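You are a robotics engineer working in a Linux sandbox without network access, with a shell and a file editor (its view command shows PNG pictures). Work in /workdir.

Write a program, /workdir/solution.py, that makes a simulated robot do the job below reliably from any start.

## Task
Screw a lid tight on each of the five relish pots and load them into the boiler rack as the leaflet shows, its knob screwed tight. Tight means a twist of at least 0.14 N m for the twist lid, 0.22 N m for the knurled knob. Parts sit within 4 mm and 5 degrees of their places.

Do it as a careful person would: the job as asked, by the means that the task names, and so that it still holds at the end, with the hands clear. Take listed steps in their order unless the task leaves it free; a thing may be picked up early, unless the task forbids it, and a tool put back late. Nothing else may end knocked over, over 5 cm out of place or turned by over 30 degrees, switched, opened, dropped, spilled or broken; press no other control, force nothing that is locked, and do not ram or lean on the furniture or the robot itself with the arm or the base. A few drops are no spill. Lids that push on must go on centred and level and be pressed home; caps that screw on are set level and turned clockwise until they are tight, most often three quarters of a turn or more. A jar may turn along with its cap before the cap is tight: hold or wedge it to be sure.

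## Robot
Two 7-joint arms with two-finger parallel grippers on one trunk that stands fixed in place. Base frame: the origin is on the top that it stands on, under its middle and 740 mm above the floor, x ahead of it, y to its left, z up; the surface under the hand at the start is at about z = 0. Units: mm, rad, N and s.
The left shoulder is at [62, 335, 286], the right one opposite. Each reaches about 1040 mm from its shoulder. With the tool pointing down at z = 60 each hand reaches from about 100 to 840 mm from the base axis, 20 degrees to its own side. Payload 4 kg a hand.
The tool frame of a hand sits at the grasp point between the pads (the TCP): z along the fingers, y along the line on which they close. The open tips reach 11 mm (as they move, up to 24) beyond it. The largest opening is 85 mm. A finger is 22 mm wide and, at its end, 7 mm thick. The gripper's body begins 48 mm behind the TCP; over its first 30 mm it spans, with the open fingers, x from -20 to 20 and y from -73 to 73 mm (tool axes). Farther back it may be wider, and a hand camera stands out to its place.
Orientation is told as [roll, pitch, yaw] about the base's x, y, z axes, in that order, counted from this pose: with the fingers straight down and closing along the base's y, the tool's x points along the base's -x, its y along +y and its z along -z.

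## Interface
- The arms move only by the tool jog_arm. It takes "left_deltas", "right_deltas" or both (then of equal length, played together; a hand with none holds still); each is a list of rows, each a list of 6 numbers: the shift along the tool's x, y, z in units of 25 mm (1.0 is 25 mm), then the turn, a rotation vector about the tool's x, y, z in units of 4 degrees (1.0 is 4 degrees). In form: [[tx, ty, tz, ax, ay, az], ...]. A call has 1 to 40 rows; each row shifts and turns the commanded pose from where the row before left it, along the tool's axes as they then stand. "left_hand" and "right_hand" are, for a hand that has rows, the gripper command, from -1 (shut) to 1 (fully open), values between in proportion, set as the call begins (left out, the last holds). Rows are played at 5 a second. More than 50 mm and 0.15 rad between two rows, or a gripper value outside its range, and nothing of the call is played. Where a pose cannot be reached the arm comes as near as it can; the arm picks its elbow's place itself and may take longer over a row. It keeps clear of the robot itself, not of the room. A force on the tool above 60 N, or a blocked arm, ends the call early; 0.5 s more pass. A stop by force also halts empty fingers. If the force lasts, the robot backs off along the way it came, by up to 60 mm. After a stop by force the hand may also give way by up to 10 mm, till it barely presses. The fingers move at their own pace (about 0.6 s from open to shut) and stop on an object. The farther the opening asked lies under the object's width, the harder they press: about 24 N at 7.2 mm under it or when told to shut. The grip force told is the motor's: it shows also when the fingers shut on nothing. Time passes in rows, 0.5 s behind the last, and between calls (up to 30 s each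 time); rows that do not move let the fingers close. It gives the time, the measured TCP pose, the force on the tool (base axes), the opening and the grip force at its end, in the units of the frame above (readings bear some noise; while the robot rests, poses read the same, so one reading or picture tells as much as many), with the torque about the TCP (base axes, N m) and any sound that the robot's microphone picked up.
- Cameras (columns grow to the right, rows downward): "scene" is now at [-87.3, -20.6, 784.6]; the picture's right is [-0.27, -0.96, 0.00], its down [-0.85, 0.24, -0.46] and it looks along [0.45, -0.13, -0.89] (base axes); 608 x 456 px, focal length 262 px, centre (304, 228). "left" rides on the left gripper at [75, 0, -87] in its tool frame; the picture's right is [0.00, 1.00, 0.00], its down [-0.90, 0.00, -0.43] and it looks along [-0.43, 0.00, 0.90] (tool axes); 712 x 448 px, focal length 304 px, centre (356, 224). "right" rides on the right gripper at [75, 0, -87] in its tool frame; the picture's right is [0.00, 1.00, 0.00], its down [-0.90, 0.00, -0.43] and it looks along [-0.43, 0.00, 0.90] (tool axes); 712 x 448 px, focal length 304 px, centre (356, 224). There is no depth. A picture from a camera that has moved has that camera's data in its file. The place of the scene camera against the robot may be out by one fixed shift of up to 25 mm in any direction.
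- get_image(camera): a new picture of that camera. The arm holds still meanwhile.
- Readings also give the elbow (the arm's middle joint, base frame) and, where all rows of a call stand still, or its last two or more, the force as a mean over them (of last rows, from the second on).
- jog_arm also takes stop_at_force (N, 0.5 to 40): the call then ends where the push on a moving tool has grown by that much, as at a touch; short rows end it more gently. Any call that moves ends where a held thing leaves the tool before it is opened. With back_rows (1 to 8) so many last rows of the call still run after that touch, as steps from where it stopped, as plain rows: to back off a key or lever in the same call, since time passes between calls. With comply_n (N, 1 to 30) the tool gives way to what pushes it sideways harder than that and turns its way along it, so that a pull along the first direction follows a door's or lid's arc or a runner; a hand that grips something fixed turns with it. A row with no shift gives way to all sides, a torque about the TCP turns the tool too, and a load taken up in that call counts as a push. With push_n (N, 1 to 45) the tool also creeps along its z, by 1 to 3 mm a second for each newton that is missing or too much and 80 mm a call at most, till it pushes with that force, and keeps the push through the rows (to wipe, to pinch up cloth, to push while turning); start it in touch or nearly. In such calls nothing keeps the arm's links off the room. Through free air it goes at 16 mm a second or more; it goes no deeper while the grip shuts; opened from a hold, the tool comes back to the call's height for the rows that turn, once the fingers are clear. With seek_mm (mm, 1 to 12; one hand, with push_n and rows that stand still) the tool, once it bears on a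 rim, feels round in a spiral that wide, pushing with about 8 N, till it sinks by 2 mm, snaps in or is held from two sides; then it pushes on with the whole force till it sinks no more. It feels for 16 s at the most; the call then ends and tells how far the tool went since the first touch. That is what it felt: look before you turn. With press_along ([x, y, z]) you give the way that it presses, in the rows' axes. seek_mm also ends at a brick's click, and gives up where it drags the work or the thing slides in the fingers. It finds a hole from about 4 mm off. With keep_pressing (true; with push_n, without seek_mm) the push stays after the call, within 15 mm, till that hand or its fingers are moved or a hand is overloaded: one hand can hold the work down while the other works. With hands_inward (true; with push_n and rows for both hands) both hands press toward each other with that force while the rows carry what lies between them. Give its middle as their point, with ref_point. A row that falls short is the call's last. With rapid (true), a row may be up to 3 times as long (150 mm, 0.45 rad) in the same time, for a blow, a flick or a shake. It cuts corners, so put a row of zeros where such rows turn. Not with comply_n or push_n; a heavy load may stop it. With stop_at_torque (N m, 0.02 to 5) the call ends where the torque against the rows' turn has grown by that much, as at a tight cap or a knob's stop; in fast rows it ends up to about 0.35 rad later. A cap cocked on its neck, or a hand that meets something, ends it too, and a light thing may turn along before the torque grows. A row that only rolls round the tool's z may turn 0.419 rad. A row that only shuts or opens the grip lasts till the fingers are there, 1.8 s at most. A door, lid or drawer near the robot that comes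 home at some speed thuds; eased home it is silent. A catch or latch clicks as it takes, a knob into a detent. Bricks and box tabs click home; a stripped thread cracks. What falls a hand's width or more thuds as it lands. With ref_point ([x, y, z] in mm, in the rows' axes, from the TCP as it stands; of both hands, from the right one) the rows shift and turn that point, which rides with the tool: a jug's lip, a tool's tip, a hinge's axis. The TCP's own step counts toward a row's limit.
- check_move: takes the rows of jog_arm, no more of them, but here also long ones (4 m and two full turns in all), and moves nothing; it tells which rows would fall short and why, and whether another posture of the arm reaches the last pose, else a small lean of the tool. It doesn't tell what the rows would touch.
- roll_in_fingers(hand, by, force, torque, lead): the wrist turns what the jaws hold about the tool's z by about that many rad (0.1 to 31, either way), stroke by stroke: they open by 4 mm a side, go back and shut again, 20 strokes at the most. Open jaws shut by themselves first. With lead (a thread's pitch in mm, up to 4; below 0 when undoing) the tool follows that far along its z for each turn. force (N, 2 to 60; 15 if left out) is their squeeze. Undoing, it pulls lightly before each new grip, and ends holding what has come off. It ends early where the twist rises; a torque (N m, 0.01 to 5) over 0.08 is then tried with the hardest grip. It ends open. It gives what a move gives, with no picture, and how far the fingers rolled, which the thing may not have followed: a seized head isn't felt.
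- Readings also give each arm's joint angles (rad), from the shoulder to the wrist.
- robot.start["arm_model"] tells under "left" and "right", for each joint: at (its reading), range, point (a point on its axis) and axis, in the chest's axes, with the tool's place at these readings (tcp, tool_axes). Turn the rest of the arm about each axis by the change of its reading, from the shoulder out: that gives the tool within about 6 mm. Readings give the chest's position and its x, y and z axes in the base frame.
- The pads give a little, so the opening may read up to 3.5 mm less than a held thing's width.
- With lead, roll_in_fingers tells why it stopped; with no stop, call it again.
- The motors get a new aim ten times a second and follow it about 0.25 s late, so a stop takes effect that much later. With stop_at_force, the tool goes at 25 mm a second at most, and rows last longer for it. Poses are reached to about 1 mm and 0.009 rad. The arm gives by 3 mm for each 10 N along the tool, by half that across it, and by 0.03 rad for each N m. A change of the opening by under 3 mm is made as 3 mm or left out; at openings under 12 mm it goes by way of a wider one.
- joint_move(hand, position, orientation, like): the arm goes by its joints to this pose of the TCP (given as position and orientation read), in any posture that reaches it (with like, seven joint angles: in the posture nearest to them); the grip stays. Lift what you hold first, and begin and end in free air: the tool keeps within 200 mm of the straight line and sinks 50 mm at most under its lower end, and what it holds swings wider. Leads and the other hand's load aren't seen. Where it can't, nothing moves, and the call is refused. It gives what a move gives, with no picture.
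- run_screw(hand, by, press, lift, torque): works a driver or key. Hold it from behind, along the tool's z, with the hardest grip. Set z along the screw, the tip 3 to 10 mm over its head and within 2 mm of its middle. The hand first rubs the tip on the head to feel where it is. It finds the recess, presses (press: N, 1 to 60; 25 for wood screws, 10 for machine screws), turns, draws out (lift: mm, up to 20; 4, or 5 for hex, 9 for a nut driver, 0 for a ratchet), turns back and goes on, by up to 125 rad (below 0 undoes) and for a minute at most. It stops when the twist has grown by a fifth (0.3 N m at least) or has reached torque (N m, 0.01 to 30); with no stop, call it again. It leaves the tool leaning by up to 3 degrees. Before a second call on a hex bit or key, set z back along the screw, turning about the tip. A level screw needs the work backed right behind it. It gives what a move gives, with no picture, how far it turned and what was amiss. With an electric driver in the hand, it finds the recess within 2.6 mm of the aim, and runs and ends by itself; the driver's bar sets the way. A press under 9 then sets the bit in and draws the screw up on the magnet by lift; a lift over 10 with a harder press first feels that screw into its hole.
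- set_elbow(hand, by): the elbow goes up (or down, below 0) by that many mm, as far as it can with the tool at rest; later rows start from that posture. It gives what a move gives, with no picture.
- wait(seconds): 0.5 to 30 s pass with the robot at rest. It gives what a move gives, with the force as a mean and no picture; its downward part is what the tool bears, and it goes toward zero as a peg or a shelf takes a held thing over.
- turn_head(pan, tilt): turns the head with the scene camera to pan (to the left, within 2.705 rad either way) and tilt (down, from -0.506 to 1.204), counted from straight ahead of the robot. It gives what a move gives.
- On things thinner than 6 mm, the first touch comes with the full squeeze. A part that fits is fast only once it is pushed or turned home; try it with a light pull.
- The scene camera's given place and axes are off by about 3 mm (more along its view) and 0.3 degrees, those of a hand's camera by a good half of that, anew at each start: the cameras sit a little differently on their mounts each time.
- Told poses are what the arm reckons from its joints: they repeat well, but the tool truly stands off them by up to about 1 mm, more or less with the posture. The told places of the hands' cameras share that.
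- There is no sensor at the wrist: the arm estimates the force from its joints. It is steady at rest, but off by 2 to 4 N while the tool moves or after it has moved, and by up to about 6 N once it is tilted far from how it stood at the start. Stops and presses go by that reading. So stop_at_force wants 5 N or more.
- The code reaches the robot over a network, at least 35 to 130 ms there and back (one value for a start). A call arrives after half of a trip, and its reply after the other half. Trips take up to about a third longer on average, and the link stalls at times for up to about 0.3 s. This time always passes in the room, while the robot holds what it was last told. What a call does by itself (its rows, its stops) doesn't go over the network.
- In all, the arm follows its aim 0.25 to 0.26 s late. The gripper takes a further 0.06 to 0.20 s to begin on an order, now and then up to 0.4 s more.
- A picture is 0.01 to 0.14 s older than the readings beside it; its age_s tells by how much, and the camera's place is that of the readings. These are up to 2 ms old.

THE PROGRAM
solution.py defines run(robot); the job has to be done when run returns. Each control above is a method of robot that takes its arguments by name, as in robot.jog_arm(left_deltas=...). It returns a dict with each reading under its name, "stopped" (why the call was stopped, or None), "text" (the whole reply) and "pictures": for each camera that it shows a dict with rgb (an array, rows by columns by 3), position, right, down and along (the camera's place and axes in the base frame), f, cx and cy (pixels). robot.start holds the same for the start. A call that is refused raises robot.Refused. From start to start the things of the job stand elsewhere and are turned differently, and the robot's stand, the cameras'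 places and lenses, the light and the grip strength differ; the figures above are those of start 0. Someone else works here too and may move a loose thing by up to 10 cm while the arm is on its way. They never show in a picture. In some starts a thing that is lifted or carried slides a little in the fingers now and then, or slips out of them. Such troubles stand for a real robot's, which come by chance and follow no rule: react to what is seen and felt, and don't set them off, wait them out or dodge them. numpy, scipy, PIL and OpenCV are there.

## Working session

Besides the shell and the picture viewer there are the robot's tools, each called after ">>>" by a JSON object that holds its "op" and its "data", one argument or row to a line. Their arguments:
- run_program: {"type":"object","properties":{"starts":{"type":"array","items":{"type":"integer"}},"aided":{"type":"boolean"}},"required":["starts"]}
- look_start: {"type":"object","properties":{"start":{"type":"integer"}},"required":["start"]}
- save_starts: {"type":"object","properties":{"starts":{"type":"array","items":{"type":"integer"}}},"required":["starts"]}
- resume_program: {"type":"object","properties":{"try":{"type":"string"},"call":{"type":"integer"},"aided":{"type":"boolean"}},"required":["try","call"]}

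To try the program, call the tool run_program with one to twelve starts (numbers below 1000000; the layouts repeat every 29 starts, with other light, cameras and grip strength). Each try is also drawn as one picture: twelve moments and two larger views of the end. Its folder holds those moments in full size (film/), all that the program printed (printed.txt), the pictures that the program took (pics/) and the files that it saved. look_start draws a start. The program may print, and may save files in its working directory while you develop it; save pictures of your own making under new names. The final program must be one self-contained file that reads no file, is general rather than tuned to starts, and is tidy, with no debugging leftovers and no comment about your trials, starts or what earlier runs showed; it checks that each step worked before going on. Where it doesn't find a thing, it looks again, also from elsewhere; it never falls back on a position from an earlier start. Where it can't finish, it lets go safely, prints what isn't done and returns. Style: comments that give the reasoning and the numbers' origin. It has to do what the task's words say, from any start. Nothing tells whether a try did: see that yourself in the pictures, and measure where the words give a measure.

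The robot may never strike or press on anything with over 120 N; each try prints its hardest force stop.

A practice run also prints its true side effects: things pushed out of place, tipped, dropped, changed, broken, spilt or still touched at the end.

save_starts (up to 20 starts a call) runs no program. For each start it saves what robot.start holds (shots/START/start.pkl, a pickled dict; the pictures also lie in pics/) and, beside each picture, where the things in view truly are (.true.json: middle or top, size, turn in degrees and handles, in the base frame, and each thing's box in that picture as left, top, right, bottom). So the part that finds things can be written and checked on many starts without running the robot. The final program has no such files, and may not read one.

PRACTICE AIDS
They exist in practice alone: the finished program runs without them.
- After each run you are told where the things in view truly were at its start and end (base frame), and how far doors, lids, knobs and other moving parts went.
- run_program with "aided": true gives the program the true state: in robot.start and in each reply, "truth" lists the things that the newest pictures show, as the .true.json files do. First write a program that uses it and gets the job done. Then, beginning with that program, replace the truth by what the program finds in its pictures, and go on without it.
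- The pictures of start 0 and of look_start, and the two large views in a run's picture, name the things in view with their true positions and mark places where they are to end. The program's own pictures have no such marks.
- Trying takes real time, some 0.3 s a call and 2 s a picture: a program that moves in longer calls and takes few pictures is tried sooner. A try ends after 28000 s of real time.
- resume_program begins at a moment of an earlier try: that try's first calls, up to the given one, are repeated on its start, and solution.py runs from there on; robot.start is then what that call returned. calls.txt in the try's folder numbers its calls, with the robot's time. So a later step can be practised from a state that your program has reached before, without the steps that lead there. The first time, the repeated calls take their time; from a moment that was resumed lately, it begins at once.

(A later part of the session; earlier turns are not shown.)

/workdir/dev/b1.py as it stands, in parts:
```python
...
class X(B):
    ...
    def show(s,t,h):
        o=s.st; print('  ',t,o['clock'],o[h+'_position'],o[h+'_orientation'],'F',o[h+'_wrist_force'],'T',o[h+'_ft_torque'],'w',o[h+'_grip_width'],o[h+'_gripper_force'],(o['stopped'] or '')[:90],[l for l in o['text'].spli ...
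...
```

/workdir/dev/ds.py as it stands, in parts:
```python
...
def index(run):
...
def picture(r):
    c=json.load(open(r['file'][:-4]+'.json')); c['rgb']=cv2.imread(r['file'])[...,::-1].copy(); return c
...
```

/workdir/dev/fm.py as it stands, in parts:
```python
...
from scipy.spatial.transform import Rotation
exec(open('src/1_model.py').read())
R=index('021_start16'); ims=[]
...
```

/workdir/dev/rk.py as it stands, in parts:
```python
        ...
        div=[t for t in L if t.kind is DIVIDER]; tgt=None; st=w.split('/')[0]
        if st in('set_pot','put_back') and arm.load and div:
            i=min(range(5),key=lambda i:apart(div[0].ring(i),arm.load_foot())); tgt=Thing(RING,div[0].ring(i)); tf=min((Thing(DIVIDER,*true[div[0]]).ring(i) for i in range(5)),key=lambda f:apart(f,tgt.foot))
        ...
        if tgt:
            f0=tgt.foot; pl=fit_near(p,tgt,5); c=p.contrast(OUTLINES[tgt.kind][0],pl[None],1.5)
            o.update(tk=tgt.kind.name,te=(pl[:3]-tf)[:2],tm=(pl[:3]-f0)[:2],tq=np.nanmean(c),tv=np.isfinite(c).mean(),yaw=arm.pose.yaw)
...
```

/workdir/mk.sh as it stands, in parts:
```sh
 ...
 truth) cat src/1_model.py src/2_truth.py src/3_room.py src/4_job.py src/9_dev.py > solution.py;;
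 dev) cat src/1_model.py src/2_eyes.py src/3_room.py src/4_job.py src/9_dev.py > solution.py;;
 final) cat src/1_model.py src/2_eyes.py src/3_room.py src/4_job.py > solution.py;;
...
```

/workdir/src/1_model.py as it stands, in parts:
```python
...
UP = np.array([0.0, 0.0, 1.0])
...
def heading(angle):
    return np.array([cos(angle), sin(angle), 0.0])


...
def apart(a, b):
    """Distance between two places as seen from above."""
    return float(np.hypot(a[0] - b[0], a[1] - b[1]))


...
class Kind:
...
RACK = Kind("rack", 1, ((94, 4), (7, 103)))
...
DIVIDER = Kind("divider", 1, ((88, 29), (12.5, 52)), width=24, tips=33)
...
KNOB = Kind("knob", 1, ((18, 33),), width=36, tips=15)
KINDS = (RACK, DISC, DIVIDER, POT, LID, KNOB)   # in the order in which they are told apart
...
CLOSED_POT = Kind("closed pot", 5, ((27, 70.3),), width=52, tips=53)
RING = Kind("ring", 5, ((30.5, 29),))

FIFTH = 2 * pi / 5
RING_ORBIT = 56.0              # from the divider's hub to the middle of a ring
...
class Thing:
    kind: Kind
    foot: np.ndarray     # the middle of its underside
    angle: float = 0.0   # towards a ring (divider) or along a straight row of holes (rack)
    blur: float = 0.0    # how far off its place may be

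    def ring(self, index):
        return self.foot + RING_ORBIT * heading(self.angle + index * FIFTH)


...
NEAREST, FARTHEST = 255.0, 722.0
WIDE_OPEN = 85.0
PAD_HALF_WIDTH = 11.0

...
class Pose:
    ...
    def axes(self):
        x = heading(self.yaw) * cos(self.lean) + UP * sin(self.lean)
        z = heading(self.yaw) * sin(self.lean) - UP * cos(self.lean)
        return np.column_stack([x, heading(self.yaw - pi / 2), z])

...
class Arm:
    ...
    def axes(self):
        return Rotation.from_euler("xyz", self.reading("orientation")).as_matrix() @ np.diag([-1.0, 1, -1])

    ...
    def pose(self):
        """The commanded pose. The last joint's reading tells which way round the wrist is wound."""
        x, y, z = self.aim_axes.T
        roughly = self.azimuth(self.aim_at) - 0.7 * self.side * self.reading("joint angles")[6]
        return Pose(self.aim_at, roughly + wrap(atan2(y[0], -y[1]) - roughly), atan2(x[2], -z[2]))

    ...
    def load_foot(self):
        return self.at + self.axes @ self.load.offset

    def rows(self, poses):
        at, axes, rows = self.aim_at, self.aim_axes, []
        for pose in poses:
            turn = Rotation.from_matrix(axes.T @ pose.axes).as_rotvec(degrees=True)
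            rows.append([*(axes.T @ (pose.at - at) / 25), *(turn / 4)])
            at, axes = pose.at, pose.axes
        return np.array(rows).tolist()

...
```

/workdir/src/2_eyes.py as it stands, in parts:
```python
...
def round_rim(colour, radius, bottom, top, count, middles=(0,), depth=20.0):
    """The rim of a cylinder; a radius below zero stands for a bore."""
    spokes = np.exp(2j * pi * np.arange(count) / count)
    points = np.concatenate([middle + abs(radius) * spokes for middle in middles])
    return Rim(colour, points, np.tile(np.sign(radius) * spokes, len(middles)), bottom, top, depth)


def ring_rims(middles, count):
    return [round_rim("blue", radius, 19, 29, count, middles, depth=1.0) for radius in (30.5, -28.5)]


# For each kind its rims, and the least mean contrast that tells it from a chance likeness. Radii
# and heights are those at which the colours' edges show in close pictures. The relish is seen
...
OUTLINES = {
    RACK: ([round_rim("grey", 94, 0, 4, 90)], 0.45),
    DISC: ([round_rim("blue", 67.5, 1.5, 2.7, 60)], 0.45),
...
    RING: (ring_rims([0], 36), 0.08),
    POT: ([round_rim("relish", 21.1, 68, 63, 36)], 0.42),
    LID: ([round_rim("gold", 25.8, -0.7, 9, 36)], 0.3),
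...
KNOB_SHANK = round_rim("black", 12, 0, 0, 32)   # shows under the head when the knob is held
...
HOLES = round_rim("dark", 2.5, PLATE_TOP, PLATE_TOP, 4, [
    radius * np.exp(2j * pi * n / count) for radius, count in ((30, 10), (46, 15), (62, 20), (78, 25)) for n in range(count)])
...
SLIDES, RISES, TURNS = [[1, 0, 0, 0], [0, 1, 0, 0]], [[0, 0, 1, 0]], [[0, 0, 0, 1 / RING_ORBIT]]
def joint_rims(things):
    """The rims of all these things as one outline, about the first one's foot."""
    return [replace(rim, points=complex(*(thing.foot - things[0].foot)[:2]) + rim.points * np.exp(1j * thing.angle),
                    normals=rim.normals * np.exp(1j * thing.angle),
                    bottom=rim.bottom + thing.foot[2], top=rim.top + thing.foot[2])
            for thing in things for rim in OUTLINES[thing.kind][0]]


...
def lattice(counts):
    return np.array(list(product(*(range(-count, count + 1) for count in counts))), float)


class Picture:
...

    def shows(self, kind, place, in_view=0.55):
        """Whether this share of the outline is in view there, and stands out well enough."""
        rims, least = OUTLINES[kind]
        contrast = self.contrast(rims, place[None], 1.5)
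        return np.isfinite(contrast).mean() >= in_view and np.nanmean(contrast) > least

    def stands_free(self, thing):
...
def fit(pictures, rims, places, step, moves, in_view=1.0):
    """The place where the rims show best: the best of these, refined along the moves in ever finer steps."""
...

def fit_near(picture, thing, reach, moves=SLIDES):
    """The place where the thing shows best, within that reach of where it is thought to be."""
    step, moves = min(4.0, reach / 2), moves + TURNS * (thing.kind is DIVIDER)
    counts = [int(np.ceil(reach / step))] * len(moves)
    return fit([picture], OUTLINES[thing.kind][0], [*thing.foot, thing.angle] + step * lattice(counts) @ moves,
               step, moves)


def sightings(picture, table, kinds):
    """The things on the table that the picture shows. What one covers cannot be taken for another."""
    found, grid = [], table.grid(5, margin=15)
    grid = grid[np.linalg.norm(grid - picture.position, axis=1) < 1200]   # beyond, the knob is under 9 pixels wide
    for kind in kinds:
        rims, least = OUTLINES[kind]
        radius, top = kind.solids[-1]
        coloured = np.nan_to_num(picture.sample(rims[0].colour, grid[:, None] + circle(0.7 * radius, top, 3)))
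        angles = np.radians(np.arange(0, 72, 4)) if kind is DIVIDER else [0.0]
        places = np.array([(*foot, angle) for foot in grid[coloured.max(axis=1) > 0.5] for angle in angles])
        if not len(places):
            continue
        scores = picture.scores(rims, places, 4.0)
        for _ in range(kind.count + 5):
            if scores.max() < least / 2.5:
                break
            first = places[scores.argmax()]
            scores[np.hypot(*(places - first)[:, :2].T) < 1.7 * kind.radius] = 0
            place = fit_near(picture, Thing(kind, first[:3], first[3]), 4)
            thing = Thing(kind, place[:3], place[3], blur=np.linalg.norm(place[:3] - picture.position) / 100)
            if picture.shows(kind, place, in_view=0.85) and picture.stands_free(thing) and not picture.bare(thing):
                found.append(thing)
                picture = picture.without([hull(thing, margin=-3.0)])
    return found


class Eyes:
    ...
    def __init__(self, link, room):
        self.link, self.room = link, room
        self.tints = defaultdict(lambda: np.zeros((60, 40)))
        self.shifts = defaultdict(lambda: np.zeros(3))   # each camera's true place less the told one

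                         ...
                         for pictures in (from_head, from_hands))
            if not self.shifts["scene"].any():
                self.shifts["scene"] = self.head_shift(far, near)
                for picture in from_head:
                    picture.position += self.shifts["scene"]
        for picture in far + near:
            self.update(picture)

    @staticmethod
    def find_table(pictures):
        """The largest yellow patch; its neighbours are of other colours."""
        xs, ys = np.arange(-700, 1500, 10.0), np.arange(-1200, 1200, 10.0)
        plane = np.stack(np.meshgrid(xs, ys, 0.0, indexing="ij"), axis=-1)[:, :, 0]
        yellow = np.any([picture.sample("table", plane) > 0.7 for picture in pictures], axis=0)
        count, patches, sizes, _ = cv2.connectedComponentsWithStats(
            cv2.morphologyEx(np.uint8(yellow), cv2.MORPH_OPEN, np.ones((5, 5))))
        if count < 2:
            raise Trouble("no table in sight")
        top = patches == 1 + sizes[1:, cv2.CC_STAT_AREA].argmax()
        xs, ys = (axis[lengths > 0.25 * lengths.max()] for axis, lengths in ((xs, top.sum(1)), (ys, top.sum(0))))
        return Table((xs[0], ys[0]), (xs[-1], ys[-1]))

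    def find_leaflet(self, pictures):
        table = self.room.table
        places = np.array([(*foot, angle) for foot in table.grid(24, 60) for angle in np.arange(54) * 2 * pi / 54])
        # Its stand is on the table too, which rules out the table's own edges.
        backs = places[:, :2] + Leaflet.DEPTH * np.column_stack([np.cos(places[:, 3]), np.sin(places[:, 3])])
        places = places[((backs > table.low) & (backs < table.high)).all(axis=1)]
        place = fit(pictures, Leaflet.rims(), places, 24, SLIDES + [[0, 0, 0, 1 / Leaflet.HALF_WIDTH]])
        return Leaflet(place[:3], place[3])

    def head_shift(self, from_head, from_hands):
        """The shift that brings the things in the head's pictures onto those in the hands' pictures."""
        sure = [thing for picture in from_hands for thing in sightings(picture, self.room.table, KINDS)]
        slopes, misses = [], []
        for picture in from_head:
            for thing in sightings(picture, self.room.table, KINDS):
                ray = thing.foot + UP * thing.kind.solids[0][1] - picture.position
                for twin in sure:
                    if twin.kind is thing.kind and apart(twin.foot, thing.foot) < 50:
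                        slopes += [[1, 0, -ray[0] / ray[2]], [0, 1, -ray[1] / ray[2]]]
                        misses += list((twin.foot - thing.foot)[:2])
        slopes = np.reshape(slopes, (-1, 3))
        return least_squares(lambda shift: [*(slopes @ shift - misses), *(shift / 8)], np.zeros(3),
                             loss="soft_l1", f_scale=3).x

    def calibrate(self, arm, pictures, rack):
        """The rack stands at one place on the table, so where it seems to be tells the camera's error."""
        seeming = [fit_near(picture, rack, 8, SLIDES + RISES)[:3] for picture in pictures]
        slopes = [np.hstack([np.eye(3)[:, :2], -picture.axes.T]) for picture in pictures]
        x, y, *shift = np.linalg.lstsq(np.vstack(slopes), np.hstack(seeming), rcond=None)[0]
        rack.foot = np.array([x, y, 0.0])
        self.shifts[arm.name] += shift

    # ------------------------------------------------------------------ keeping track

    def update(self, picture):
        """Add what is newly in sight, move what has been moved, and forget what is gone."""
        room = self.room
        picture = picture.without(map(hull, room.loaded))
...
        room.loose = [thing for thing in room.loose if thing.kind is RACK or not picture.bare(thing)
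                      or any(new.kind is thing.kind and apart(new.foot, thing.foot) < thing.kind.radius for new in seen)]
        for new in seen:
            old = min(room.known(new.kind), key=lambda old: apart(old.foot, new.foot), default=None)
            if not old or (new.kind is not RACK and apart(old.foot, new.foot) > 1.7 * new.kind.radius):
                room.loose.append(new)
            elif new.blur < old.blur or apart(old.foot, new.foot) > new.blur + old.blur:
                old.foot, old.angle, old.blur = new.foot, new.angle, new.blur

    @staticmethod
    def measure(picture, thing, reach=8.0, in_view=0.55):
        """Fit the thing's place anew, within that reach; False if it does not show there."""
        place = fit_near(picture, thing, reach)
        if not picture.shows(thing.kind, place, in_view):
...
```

```bash
cd /workdir && python - <<'E'
s=open('src/1_model.py').read()
s=s.replace('RING = Kind("ring", 5, ((30.5, 29),))\n','')
s=s.replace('''    blur: float = 0.0    # how far off its place may be
''','''    blur: float = 0.0    # how far off its place may be
    done: bool = False   # screwed tight or, for the divider, turned as the leaflet shows
''')
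s=s.replace('''WIDE_OPEN = 85.0
''','''CAMERA, VIEW_EDGE = np.array([75.0, 0.0, -87.0]), radians(11)   # it sees so far to its own side of the tool's z
WIDE_OPEN = 85.0
''')
s=s.replace('''    def rows(self, poses):
''','''    def carried(self):
        """The load as it now stands."""
        return replace(self.load.thing, foot=self.load_foot(), angle=self.pose.yaw + self.load.angle)

    def rows(self, poses):
''')
open('src/1_model.py','w').write(s)

s=open('src/2_eyes.py').read()
s=s.replace('''    RING: (ring_rims([0], 36), 0.08),
''','')
s=s.replace('''def ring_rims(middles, count):
    return [round_rim("blue", radius, 19, 29, count, middles, depth=1.0) for radius in (30.5, -28.5)]


''','')
s=s.replace('''    DIVIDER: (ring_rims(RING_ORBIT * np.exp(1j * FIFTH * np.arange(5)), 12), 0.08),
''','''    DIVIDER: ([round_rim("blue", radius, 19, 29, 12, RING_ORBIT * np.exp(1j * FIFTH * np.arange(5)), depth=1.0)
               for radius in (30.5, -28.5)], 0.08),
''')
s=s.replace('''    def shows(self, kind, place, in_view=0.55):
        """Whether this share of the outline is in view there, and stands out well enough."""
        rims, least = OUTLINES[kind]
        contrast = self.contrast(rims, place[None], 1.5)
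        return np.isfinite(contrast).mean() >= in_view and np.nanmean(contrast) > least
''','''    def likeness(self, kind, place, in_view):
        """The outline's contrast there as a multiple of the least one; none unless this share is in view."""
        rims, least = OUTLINES[kind]
        contrast = self.contrast(rims, place[None], 1.5)
        return np.nanmean(contrast) / least if np.isfinite(contrast).mean() >= in_view else 0.0
''')
s=s.replace("if picture.shows(kind, place, in_view=0.85) and","if picture.likeness(kind, place, 0.85) > 1 and")
s=s.replace('''def fit_near(picture, thing, reach, moves=SLIDES):''','''def fit_near(picture, thing, reach, moves=SLIDES, in_view=1.0):''')
s=s.replace('''    counts = [int(np.ceil(reach / step))] * len(moves)
    return fit([picture], OUTLINES[thing.kind][0], [*thing.foot, thing.angle] + step * lattice(counts) @ moves,
               step, moves)
''','''    places = [*thing.foot, thing.angle] + step * lattice([int(np.ceil(reach / step))] * len(moves)) @ moves
    return fit([picture], OUTLINES[thing.kind][0], places, step, moves, in_view)
''')
a=s.index('''    @staticmethod
    def measure(picture''')
s=s[:a]+'''    @staticmethod
    def measure(picture, thing, reach=8.0):
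        """Fit the thing's place anew, within that reach; False if it does not show there.

        A thing that is expected needs less contrast than a new one: highlights can pale it.
        """
        place = fit_near(picture, thing, reach, in_view=0.4)
        if picture.likeness(thing.kind, place, 0.3) < 0.7:
            return False
        thing.foot, thing.angle, thing.blur = place[:3], place[3], 1.0
        return True

    def confirm(self, picture, thing):
        """Whether the thing shows within 3 mm of its place."""
        twin = copy(thing)
        return self.measure(picture, twin) and apart(twin.foot, thing.foot) < 3

    def measure_rack(self, picture, rack):
        """Fit the rack and what is in it as one piece, which someone may have moved; False if it does not show."""
        stack = [rack, *self.room.loaded]
        rims, moves = joint_rims(stack), SLIDES + TURNS
        near = [*rack.foot, 0] + 3 * lattice([2, 2, 2]) @ moves
        far = fit_near(picture, rack, 130) * [1, 1, 1, 0] + 3 * lattice([60]) @ TURNS
        places = np.array([fit([picture], rims, first, 3, moves, in_view=0.3) for first in (near, far)])
        # What lies under other parts adds no contrast, so a true fit scores from 0.2 up.
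        scores = picture.scores(rims, places, 1.5, in_view=0.3)
        self.dbg = scores, places
        if scores.max() < 0.15:
            return False
        *foot, angle = places[int(scores[1] > 1.3 * scores[0])]
        axis, turn = rack.foot, Rotation.from_rotvec(angle * UP)
        for thing in stack:
            thing.foot, thing.angle = foot + turn.apply(thing.foot - axis), thing.angle + angle
        return True

    @staticmethod
    def measure_holes(picture, rack):
        """The rack's own angle shows only in its pattern of holes."""
        rack.angle = fit([picture], [HOLES], np.array([(*rack.foot, radians(n)) for n in range(72)]), 1, TURNS)[3]

    @staticmethod
    def measure_load(picture, arm):
        """Allow for what the load has slid in the fingers; False if it does not show between them."""
        thing, load = arm.carried(), arm.load
        rims = OUTLINES[thing.kind][0] + [KNOB_SHANK] * (thing.kind is KNOB)
        moves = [[*heading(arm.pose.yaw), 0], *RISES, [*arm.axes[:, 1], 0]] + TURNS * (thing.kind is DIVIDER)
        places = np.array([
            fit([picture], rims, [*thing.foot, thing.angle] + spacing * lattice(counts[:len(moves)]) @ moves,
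                step, moves, in_view=0.3)
            for counts, spacing, step in (([1, 1, 2, 12], 1, 0.7), ([4, 4, 1, 4], 3, 3))])
        # Along the line of sight a fit scatters by 2 mm, more than the grasp does. So it counts
        # only if it is clearly better than any fit near the place where the thing was grasped.
        stayed, slid = picture.scores(rims, places, 1.5, in_view=0.3)
        *foot, angle = places[int(slid > 1.1 * stayed)]
        if slid > 1.1 * stayed:
            load.offset = arm.axes.T @ (foot - arm.at) * [1, 0, 1]
        load.angle = angle - arm.pose.yaw
        return max(stayed, slid) > 0.25
'''
s=s.replace('''        seen = sightings(picture, room.table, [kind for kind in KINDS if kind is not RACK or not room.loaded])
''','''        seen = sightings(picture, room.table, [kind for kind in self.sought if kind is not RACK or not room.loaded])
''')
s=s.replace('''        self.tints = defaultdict''','''        self.sought = KINDS
        self.tints = defaultdict''')
open('src/2_eyes.py','w').write(s)

s=open('dev/rk.py').read()
s=s.replace("if st in('set_pot','put_back') and arm.load and div:","if st in('set_pot','put_back') and arm.load: pass\n        elif 0:")
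s=s.replace("f0=tgt.foot; pl=fit_near(p,tgt,5);","f0=tgt.foot; pl=fit_near(p,tgt,5,in_view=.4);")
open('dev/rk.py','w').write(s)
E
export OMP_NUM_THREADS=1; (timeout 560 python dev/rk.py 0 & timeout 560 python dev/rk.py 1; wait); python dev/rk2.py
```

```text
set_divider/bring/check_hold 12 ok 12 err [  1.64   2.3  126.59] da [0. 0. 0.] score [0.24 0.63] stale 0.11 t 0.07
      BAD 018_start10 47 False [ -60.62 -111.13] 0 [0.07 0.24]
    holes [-10.26   0.     0.     0.     0.    -0.13  -0.26  -0.62   0.13  -0.26  -0.62   0.62]
    hold 12 t 0.10 [('t27', 49, [0.2, 0.0, 9.0])]
turn_divider/look_at_rack 15 ok 15 err [1.44 1.93 2.56] da [0.31 0.66 0.73] score [0.26 0.47] stale 0.07 t 0.08
    holes [-0.26  0.13  0.    0.    0.13  0.26  0.   -0.49 -0.62 -0.49  0.    0.   -0.49 -0.49  0.62]
set_pot/bring/check_hold 60 ok 60 err [1.2  1.94 2.57] da [0.32 0.58 1.49] score [0.18 0.49] stale 0.1 t 0.09
    holes [-0.38  0.26  0.26  0.13  0.    0.26 -0.62 -0.51  0.    0.   -0.49  0.26]
    hold 60 t 0.01 [('t10', 118, [3.4, 0.0, -2.2])]
set_pot 60 ok 60 err [1.29 1.77 2.4 ] da [0.21 0.39 0.73] score [0.37 0.45] stale 0.13 t 0.10
    target pot err [-0.36  0.03] [0.98 0.95] vs stack [-0.12  0.01] [0.46 0.31] q [0.45 0.58 0.7 ] vis [1. 1. 1.]
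set_lid/bring/check_hold 60 ok 60 err [1.42 2.   2.63] da [0.19 0.43 0.85] score [0.38 0.47] stale 0.16 t 0.11
    hold 60 t 0.01 [('t27', 306, [-1.5, 0.0, -3.9])]
    target pot err [ 0.08 -0.1 ] [0.89 1.25] vs stack [-0.05 -0.06] [0.62 0.37] q [0.4  0.48 0.65] vis [0.72 0.78 0.81]
set_disc/bring/check_hold 12 ok 7 err [ 1.73 79.42 90.5 ] da [ 0.79 23.14 27.72] score [0.   0.41] stale 0.15 t 0.11
      BAD 021_start0 499 True [-24.33 -11.03] 27.716829287111455 [0.15 0.06]
      BAD 021_start2 463 True [  8.87 -90.06] 23.252584161087377 [0. 0.]
      BAD 018_start11 319 True [ 79.58 -30.66] 22.088684199237793 [0.04 0.09]
    hold 12 t 0.01 []
set_disc 12 ok 11 err [1.33 2.07 2.5 ] da [0.35 0.64 1.31] score [0.14 0.28] stale 0.01 t 0.12
    target disc err [ 0.07 -0.05] [1.17 1.06] vs stack [0.09 0.01] [0.52 0.92] q [0.66 0.67 0.75] vis [0.18 0.54 0.85]
set_knob/bring/check_hold 13 ok 13 err [1.31 2.05 2.46] da [0.24 0.54 0.6 ] score [0.26 0.31] stale 0.03 t 0.12
    hold 13 t 0.01 []
    target disc err [-0.03 -0.01] [0.71 1.31] vs stack [ 0.11 -0.08] [0.36 0.34] q [0.6  0.76 0.81] vis [0.7  0.7  0.72]
tighten_lid/lift_out 41 ok 41 err [1.6  2.24 2.78] da [0.1  0.28 0.48] score [0.38 0.46] stale 0.12 t 0.10
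    target closed pot err [-0.76 -0.2 ] [1.19 1.19] vs stack [-0.49 -0.15] [0.54 0.39] q [0.46 0.63 0.79] vis [1. 1. 1.]
put_back/bring/check_hold 40 ok 40 err [1.58 2.1  2.5 ] da [0.24 0.5  1.06] score [0.37 0.49] stale 0.15 t 0.10
    hold 40 t 0.01 [('rt8', 317, [-3.9, -0.0, 0.9])]
put_back 40 ok 40 err [1.67 2.26 2.61] da [0.12 0.3  0.48] score [0.39 0.46] stale 0.12 t 0.11
    target closed pot err [-0.73 -0.19] [1.19 1.15] vs stack [-0.35 -0.06] [0.6  0.41] q [0.51 0.6  0.79] vis [1. 1. 1.]
```

```bash
cd /workdir && cat dev/mock.py dev/pm.sh dev/lg.py; cp src/4_job.py dev/4_job_old.py.txt
```

```text
"""Kinematic stand-in for the robot: checks the job's logic on all layouts with the truth stub."""
import sys,json,pickle,time,numpy as np,io,contextlib
from scipy.spatial.transform import Rotation as R
src=''.join(open('/workdir/src/'+f).read() for f in ['1_model.py','2_truth.py','3_room.py','4_job.py'])
import types
S=types.ModuleType('S'); sys.modules['S']=S; exec(src,S.__dict__)
NAME={v:k for k,v in S.NAMES.items()}
class Mock:
    class Refused(Exception): pass
    def __init__(s,n,jit=0,seed=0):
        s.start=d=pickle.load(open(f'/workdir/shots/{n}/start.pkl','rb')); th={}
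        for c in ['scene','left','right']:
            for t in json.load(open(f'/workdir/shots/{n}/pics/000_{c}.true.json'))['things']: th[(t['name'],tuple(t['centre']))]=t
        s.leaf=[t for t in th.values() if t['name']=='leaflet']
        s.things=S.true_things(list(th.values())); rng=np.random.default_rng(seed)
        def free(p,k,me=None): return all(S.apart(p,o.foot)>k.radius+o.kind.radius+20 for o in s.things if o is not me) and np.hypot(*p[:2])>100+k.radius and all(S.apart(p,(60,y))>70+k.radius for y in(330,-330))
        for k in S.KINDS:
            while sum(t.kind is k for t in s.things)<k.count:
                p=np.array([rng.uniform(150,420),rng.uniform(-400,400),0])
                if free(p,k): s.things.append(S.Thing(k,p))
        l=s.leaf[0]; b=S.heading(np.radians(l['yaw'])+np.pi/2); L=S.Leaflet(np.array([*l['centre'][:2],0])-96*b,b)
        if jit:
            for t in s.things:
                for _ in range(20):
                    p=t.foot+jit*rng.uniform(.4,1)*S.heading(rng.uniform(0,7))
                    if free(p,t.kind,t) and L.distance(p[None])[0]>t.kind.radius+20: t.foot=p; break
        s.a={}
        for h in('left','right'):
            s.a[h]=dict(at=np.array(d[h+'_position']),ax=R.from_euler('xyz',d[h+'_orientation']).as_matrix()@np.diag([-1.,1,-1]),w=85.,held=None,yaw=np.pi)
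        s.t=0; s.calls=0; s.pics=0; s.knob=0; s.puts=0
    def truth(s):
        out=list(s.leaf)
        for t in s.things:
            c=t.foot+(6.3*S.heading(t.angle) if t.kind is S.DIVIDER else 0)
            out.append(dict(name=NAME[t.kind],centre=c.tolist(),foot_top_z=[t.foot[2],0],yaw=np.degrees(t.angle)+90*(t.kind is S.DIVIDER),tilt=0))
        return out
    def reply(s,stopped=None):
        o=dict(stopped=stopped,text='',truth=s.truth()); s.calls+=1
        for h,a in s.a.items():
            side=1 if h=='left' else -1; az=np.arctan2(a['at'][1]-330*side,a['at'][0]-60)
            o[h+'_position']=a['at'].tolist(); o[h+'_orientation']=R.from_matrix(a['ax']@np.diag([-1.,1,-1])).as_euler('xyz').tolist()
            o[h+'_grip_width']=a['w']; o[h+'_joint angles']=[0]*6+[(az-a['yaw'])/(0.7*side)]
            o[h+'_wrist_force']=[0,0,0]; o[h+'_ft_torque']=[0,0,a.get('T',0)]
            j=s.job.arms[h=='right'].joints(S.Pose(a['at'],a['yaw'],np.arctan2(a['ax'][2,0],-a['ax'][2,2]))) if hasattr(s,'job') else None
            o[h+'_elbow']=(j[0] if j else np.zeros(3)).tolist()
        return o
    def turn_head(s,**k): s.t+=1.5; return s.reply()
    def wait(s,seconds): s.t+=seconds; return s.reply()
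    def set_elbow(s,**k): return s.reply()
    def get_image(s,camera):
        s.pics+=1; o=s.reply(); o['pictures']={camera:s.start['pictures'][camera]}; return o
    def check_move(s,**k): s.calls+=1; return dict(text='every row is in reach')
    def joint_move(s,hand,position,orientation,like):
        a=s.a[hand]; a['at']=np.array(position); a['ax']=R.from_euler('xyz',orientation).as_matrix()@np.diag([-1.,1,-1]); a['yaw']=S.wrap(orientation[2]-np.pi); s.t+=8; return s.reply()
    def support(s,t):
        r=[o for o in s.things if o.kind is S.RACK][0]
        if S.apart(r.foot,t.foot)>94: return 0
        return {S.DIVIDER:4,S.POT:4,S.LID:66.3,S.DISC:75,S.KNOB:100.7}[t.kind]
    def jog_arm(s,**k):
        h='left' if 'left_deltas' in k else 'right'; a=s.a[h]; rows=np.array(k[h+'_deltas'],float)
        assert 1<=len(rows)<=40,len(rows)
        if h+'_hand' in k:
            w=(k[h+'_hand']+1)/2*85; assert -1e-9<=w<=85+1e-9,w; s.t+=0.6
            if a['held'] and w>a['held'].kind.width:
                s.puts+=a['held'].foot[2]<2; a['held']=None; a['T']=0
            for t in s.things:
                if w<t.kind.width and t.kind is not S.RACK and not a['held']:
                    p=S.holding(t.kind,t.foot,a['yaw'],np.arctan2(a['ax'][2,0],-a['ax'][2,2]))
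                    if np.linalg.norm(p.at-a['at'])<(9 if t.kind is S.KNOB else 4): a['held']=t; a['off']=a['ax'].T@(t.foot-a['at']); a['ang']=t.angle-a['yaw']
            a['w']=a['held'].kind.width if a['held'] else w
            for t in s.things:
                if w<50 and t.kind is S.POT and not a['held']:
                    if np.linalg.norm(S.holding(S.CLOSED_POT,t.foot,a['yaw'],0).at-a['at'])<4: a['held']=t; a['off']=a['ax'].T@(t.foot-a['at']); a['ang']=t.angle-a['yaw']; a['w']=52
                    elif np.linalg.norm(t.foot+[0,0,22]-a['at'])<10: a['w']=54
        s.t+=0.6; stop=None
        for r in rows:
            ang=np.radians(4*np.linalg.norm(r[3:])); assert np.linalg.norm(r[:3])<=2.0001 and ang<=(0.419 if np.abs(r[:5]).max()<1e-9 else 0.15),r
            a['at']=a['at']+a['ax']@r[:3]*25; a['ax']=a['ax']@R.from_rotvec(r[3:]*4,degrees=True).as_matrix(); s.t+=0.2
            a['yaw']+=S.wrap(np.arctan2(a['ax'][0,1],-a['ax'][1,1])-a['yaw'])
            t=a['held']
            if t:
                t.foot=a['at']+a['ax']@a['off']; t.angle=a['yaw']+a['ang']; z=s.support(t)
                if 'stop_at_force' in k and r[2]>0 and t.foot[2]<z: a['at'][2]+=z-t.foot[2]; t.foot[2]=z; stop='touch'; break
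                if 'stop_at_force' in k and r[2]<0 and t.kind is S.KNOB: stop='touch'; break
                if t.kind is S.KNOB and 'stop_at_torque' in k:
                    s.knob+=4*r[5]
                    if s.knob>1945: stop='torque'; a['T']=.6; break
                if t.kind is S.POT and r[5]>0: b=s.a['left' if h=='right' else 'right']; b['T']=b.get('T',0)-.05
            elif 'stop_at_torque' in k: stop='torque'; s.t+=1; break
        return s.reply(stop)
def one(n,jit=0,seed=0,verbose=False):
    m=Mock(n,jit,seed); init=S.Job.__init__
    def i2(self,r): init(self,r); m.job=self
    S.Job.__init__=i2
    def map_room(self,pics):
        P=np.array([t.foot for t in m.things]); l=m.leaf[0]; b=S.heading(np.radians(l['yaw'])+np.pi/2); c=np.array([*l['centre'][:2],0])
        self.room.leaflet=S.Leaflet(c-96*b,b)
        T=json.load(open('/workdir/dev/tables.json'))[str(n)]; lo_,hi_=T[:2],T[2:]
        if abs(b[0])<.7:
            if b[1]>0: hi_[1]=lo_[1]+885
            else: lo_[1]=hi_[1]-885
        self.room.table=S.Table(lo_,hi_); self.update(pics[0])
    S.Eyes.map_room=map_room
    log=[]
    pl=S.Job.plan
    def plan(self,thing,serves):
        g,st=pl(self,thing,serves); log.append('%s%s%s%s'%(thing.kind.name[:3],g.arm.name[0].upper(),'%d'%round(np.degrees(g.pose.lean)) if g.pose.lean else '','*' if st else '')); return g,st
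    S.Job.plan=plan
    out=io.StringIO(); t0=time.time()
    with contextlib.redirect_stdout(out): S.run(m)
    S.Job.__init__=init; S.Job.plan=pl
    L=[l for l in out.getvalue().split('\n') if l and not l.startswith(('LOAD','TWIST'))]
    ok=L[-1].startswith('The rack')
    if verbose or not ok or len(L)>1: print(n,seed,'OK' if ok else 'FAIL','t%d c%d p%d cpu%d'%(m.t,m.calls,m.pics,time.time()-t0),' '.join(log),[l[:70] for l in dict.fromkeys(L[:-1])],flush=True)
    return ok
if __name__=='__main__':
    jit=float(sys.argv[1]); seeds=eval(sys.argv[2]); starts=eval(sys.argv[3]) if len(sys.argv)>3 else range(29)
    r=[one(n,jit,seed,jit==0) for n in starts for seed in seeds]; print(sum(r),len(r))
#!/bin/bash
cd /workdir
export OMP_NUM_THREADS=1 OPENBLAS_NUM_THREADS=1
(timeout 560 python dev/mock.py "$1" "$2" "range(0,29,2)" > /tmp/m0 2>&1 &
timeout 560 python dev/mock.py "$1" "$2" "range(1,29,2)" > /tmp/m1 2>&1; wait)
cat /tmp/m0 /tmp/m1 | sort -n | cut -c1-330
import sys,re
# lg.py log step-regex : compact view of the calls of these steps
on=False
for l in open(sys.argv[1]):
    if l.startswith('====='): on=bool(re.search(sys.argv[2],l))
    if on:
        if len(sys.argv)>3 and not re.search(sys.argv[3],l) and not l.startswith('====='): continue
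        l=re.sub(r' q \[[^\]]*\]','',l); l=re.sub(r'STOP stopped in row (\d+) \(\w+ hand\): ',r'STOP r\1 ',l); l=re.sub(r'the force on the tool changed[^\[]*?(  |$| [RVPLDK]\()',r'force\1',l)
        l=re.sub(r"'(left|right)_hand'",'g',l).replace('stop_at_','').replace("'",'')
        print(re.sub(r'\s+',' ',l)[:270])
```

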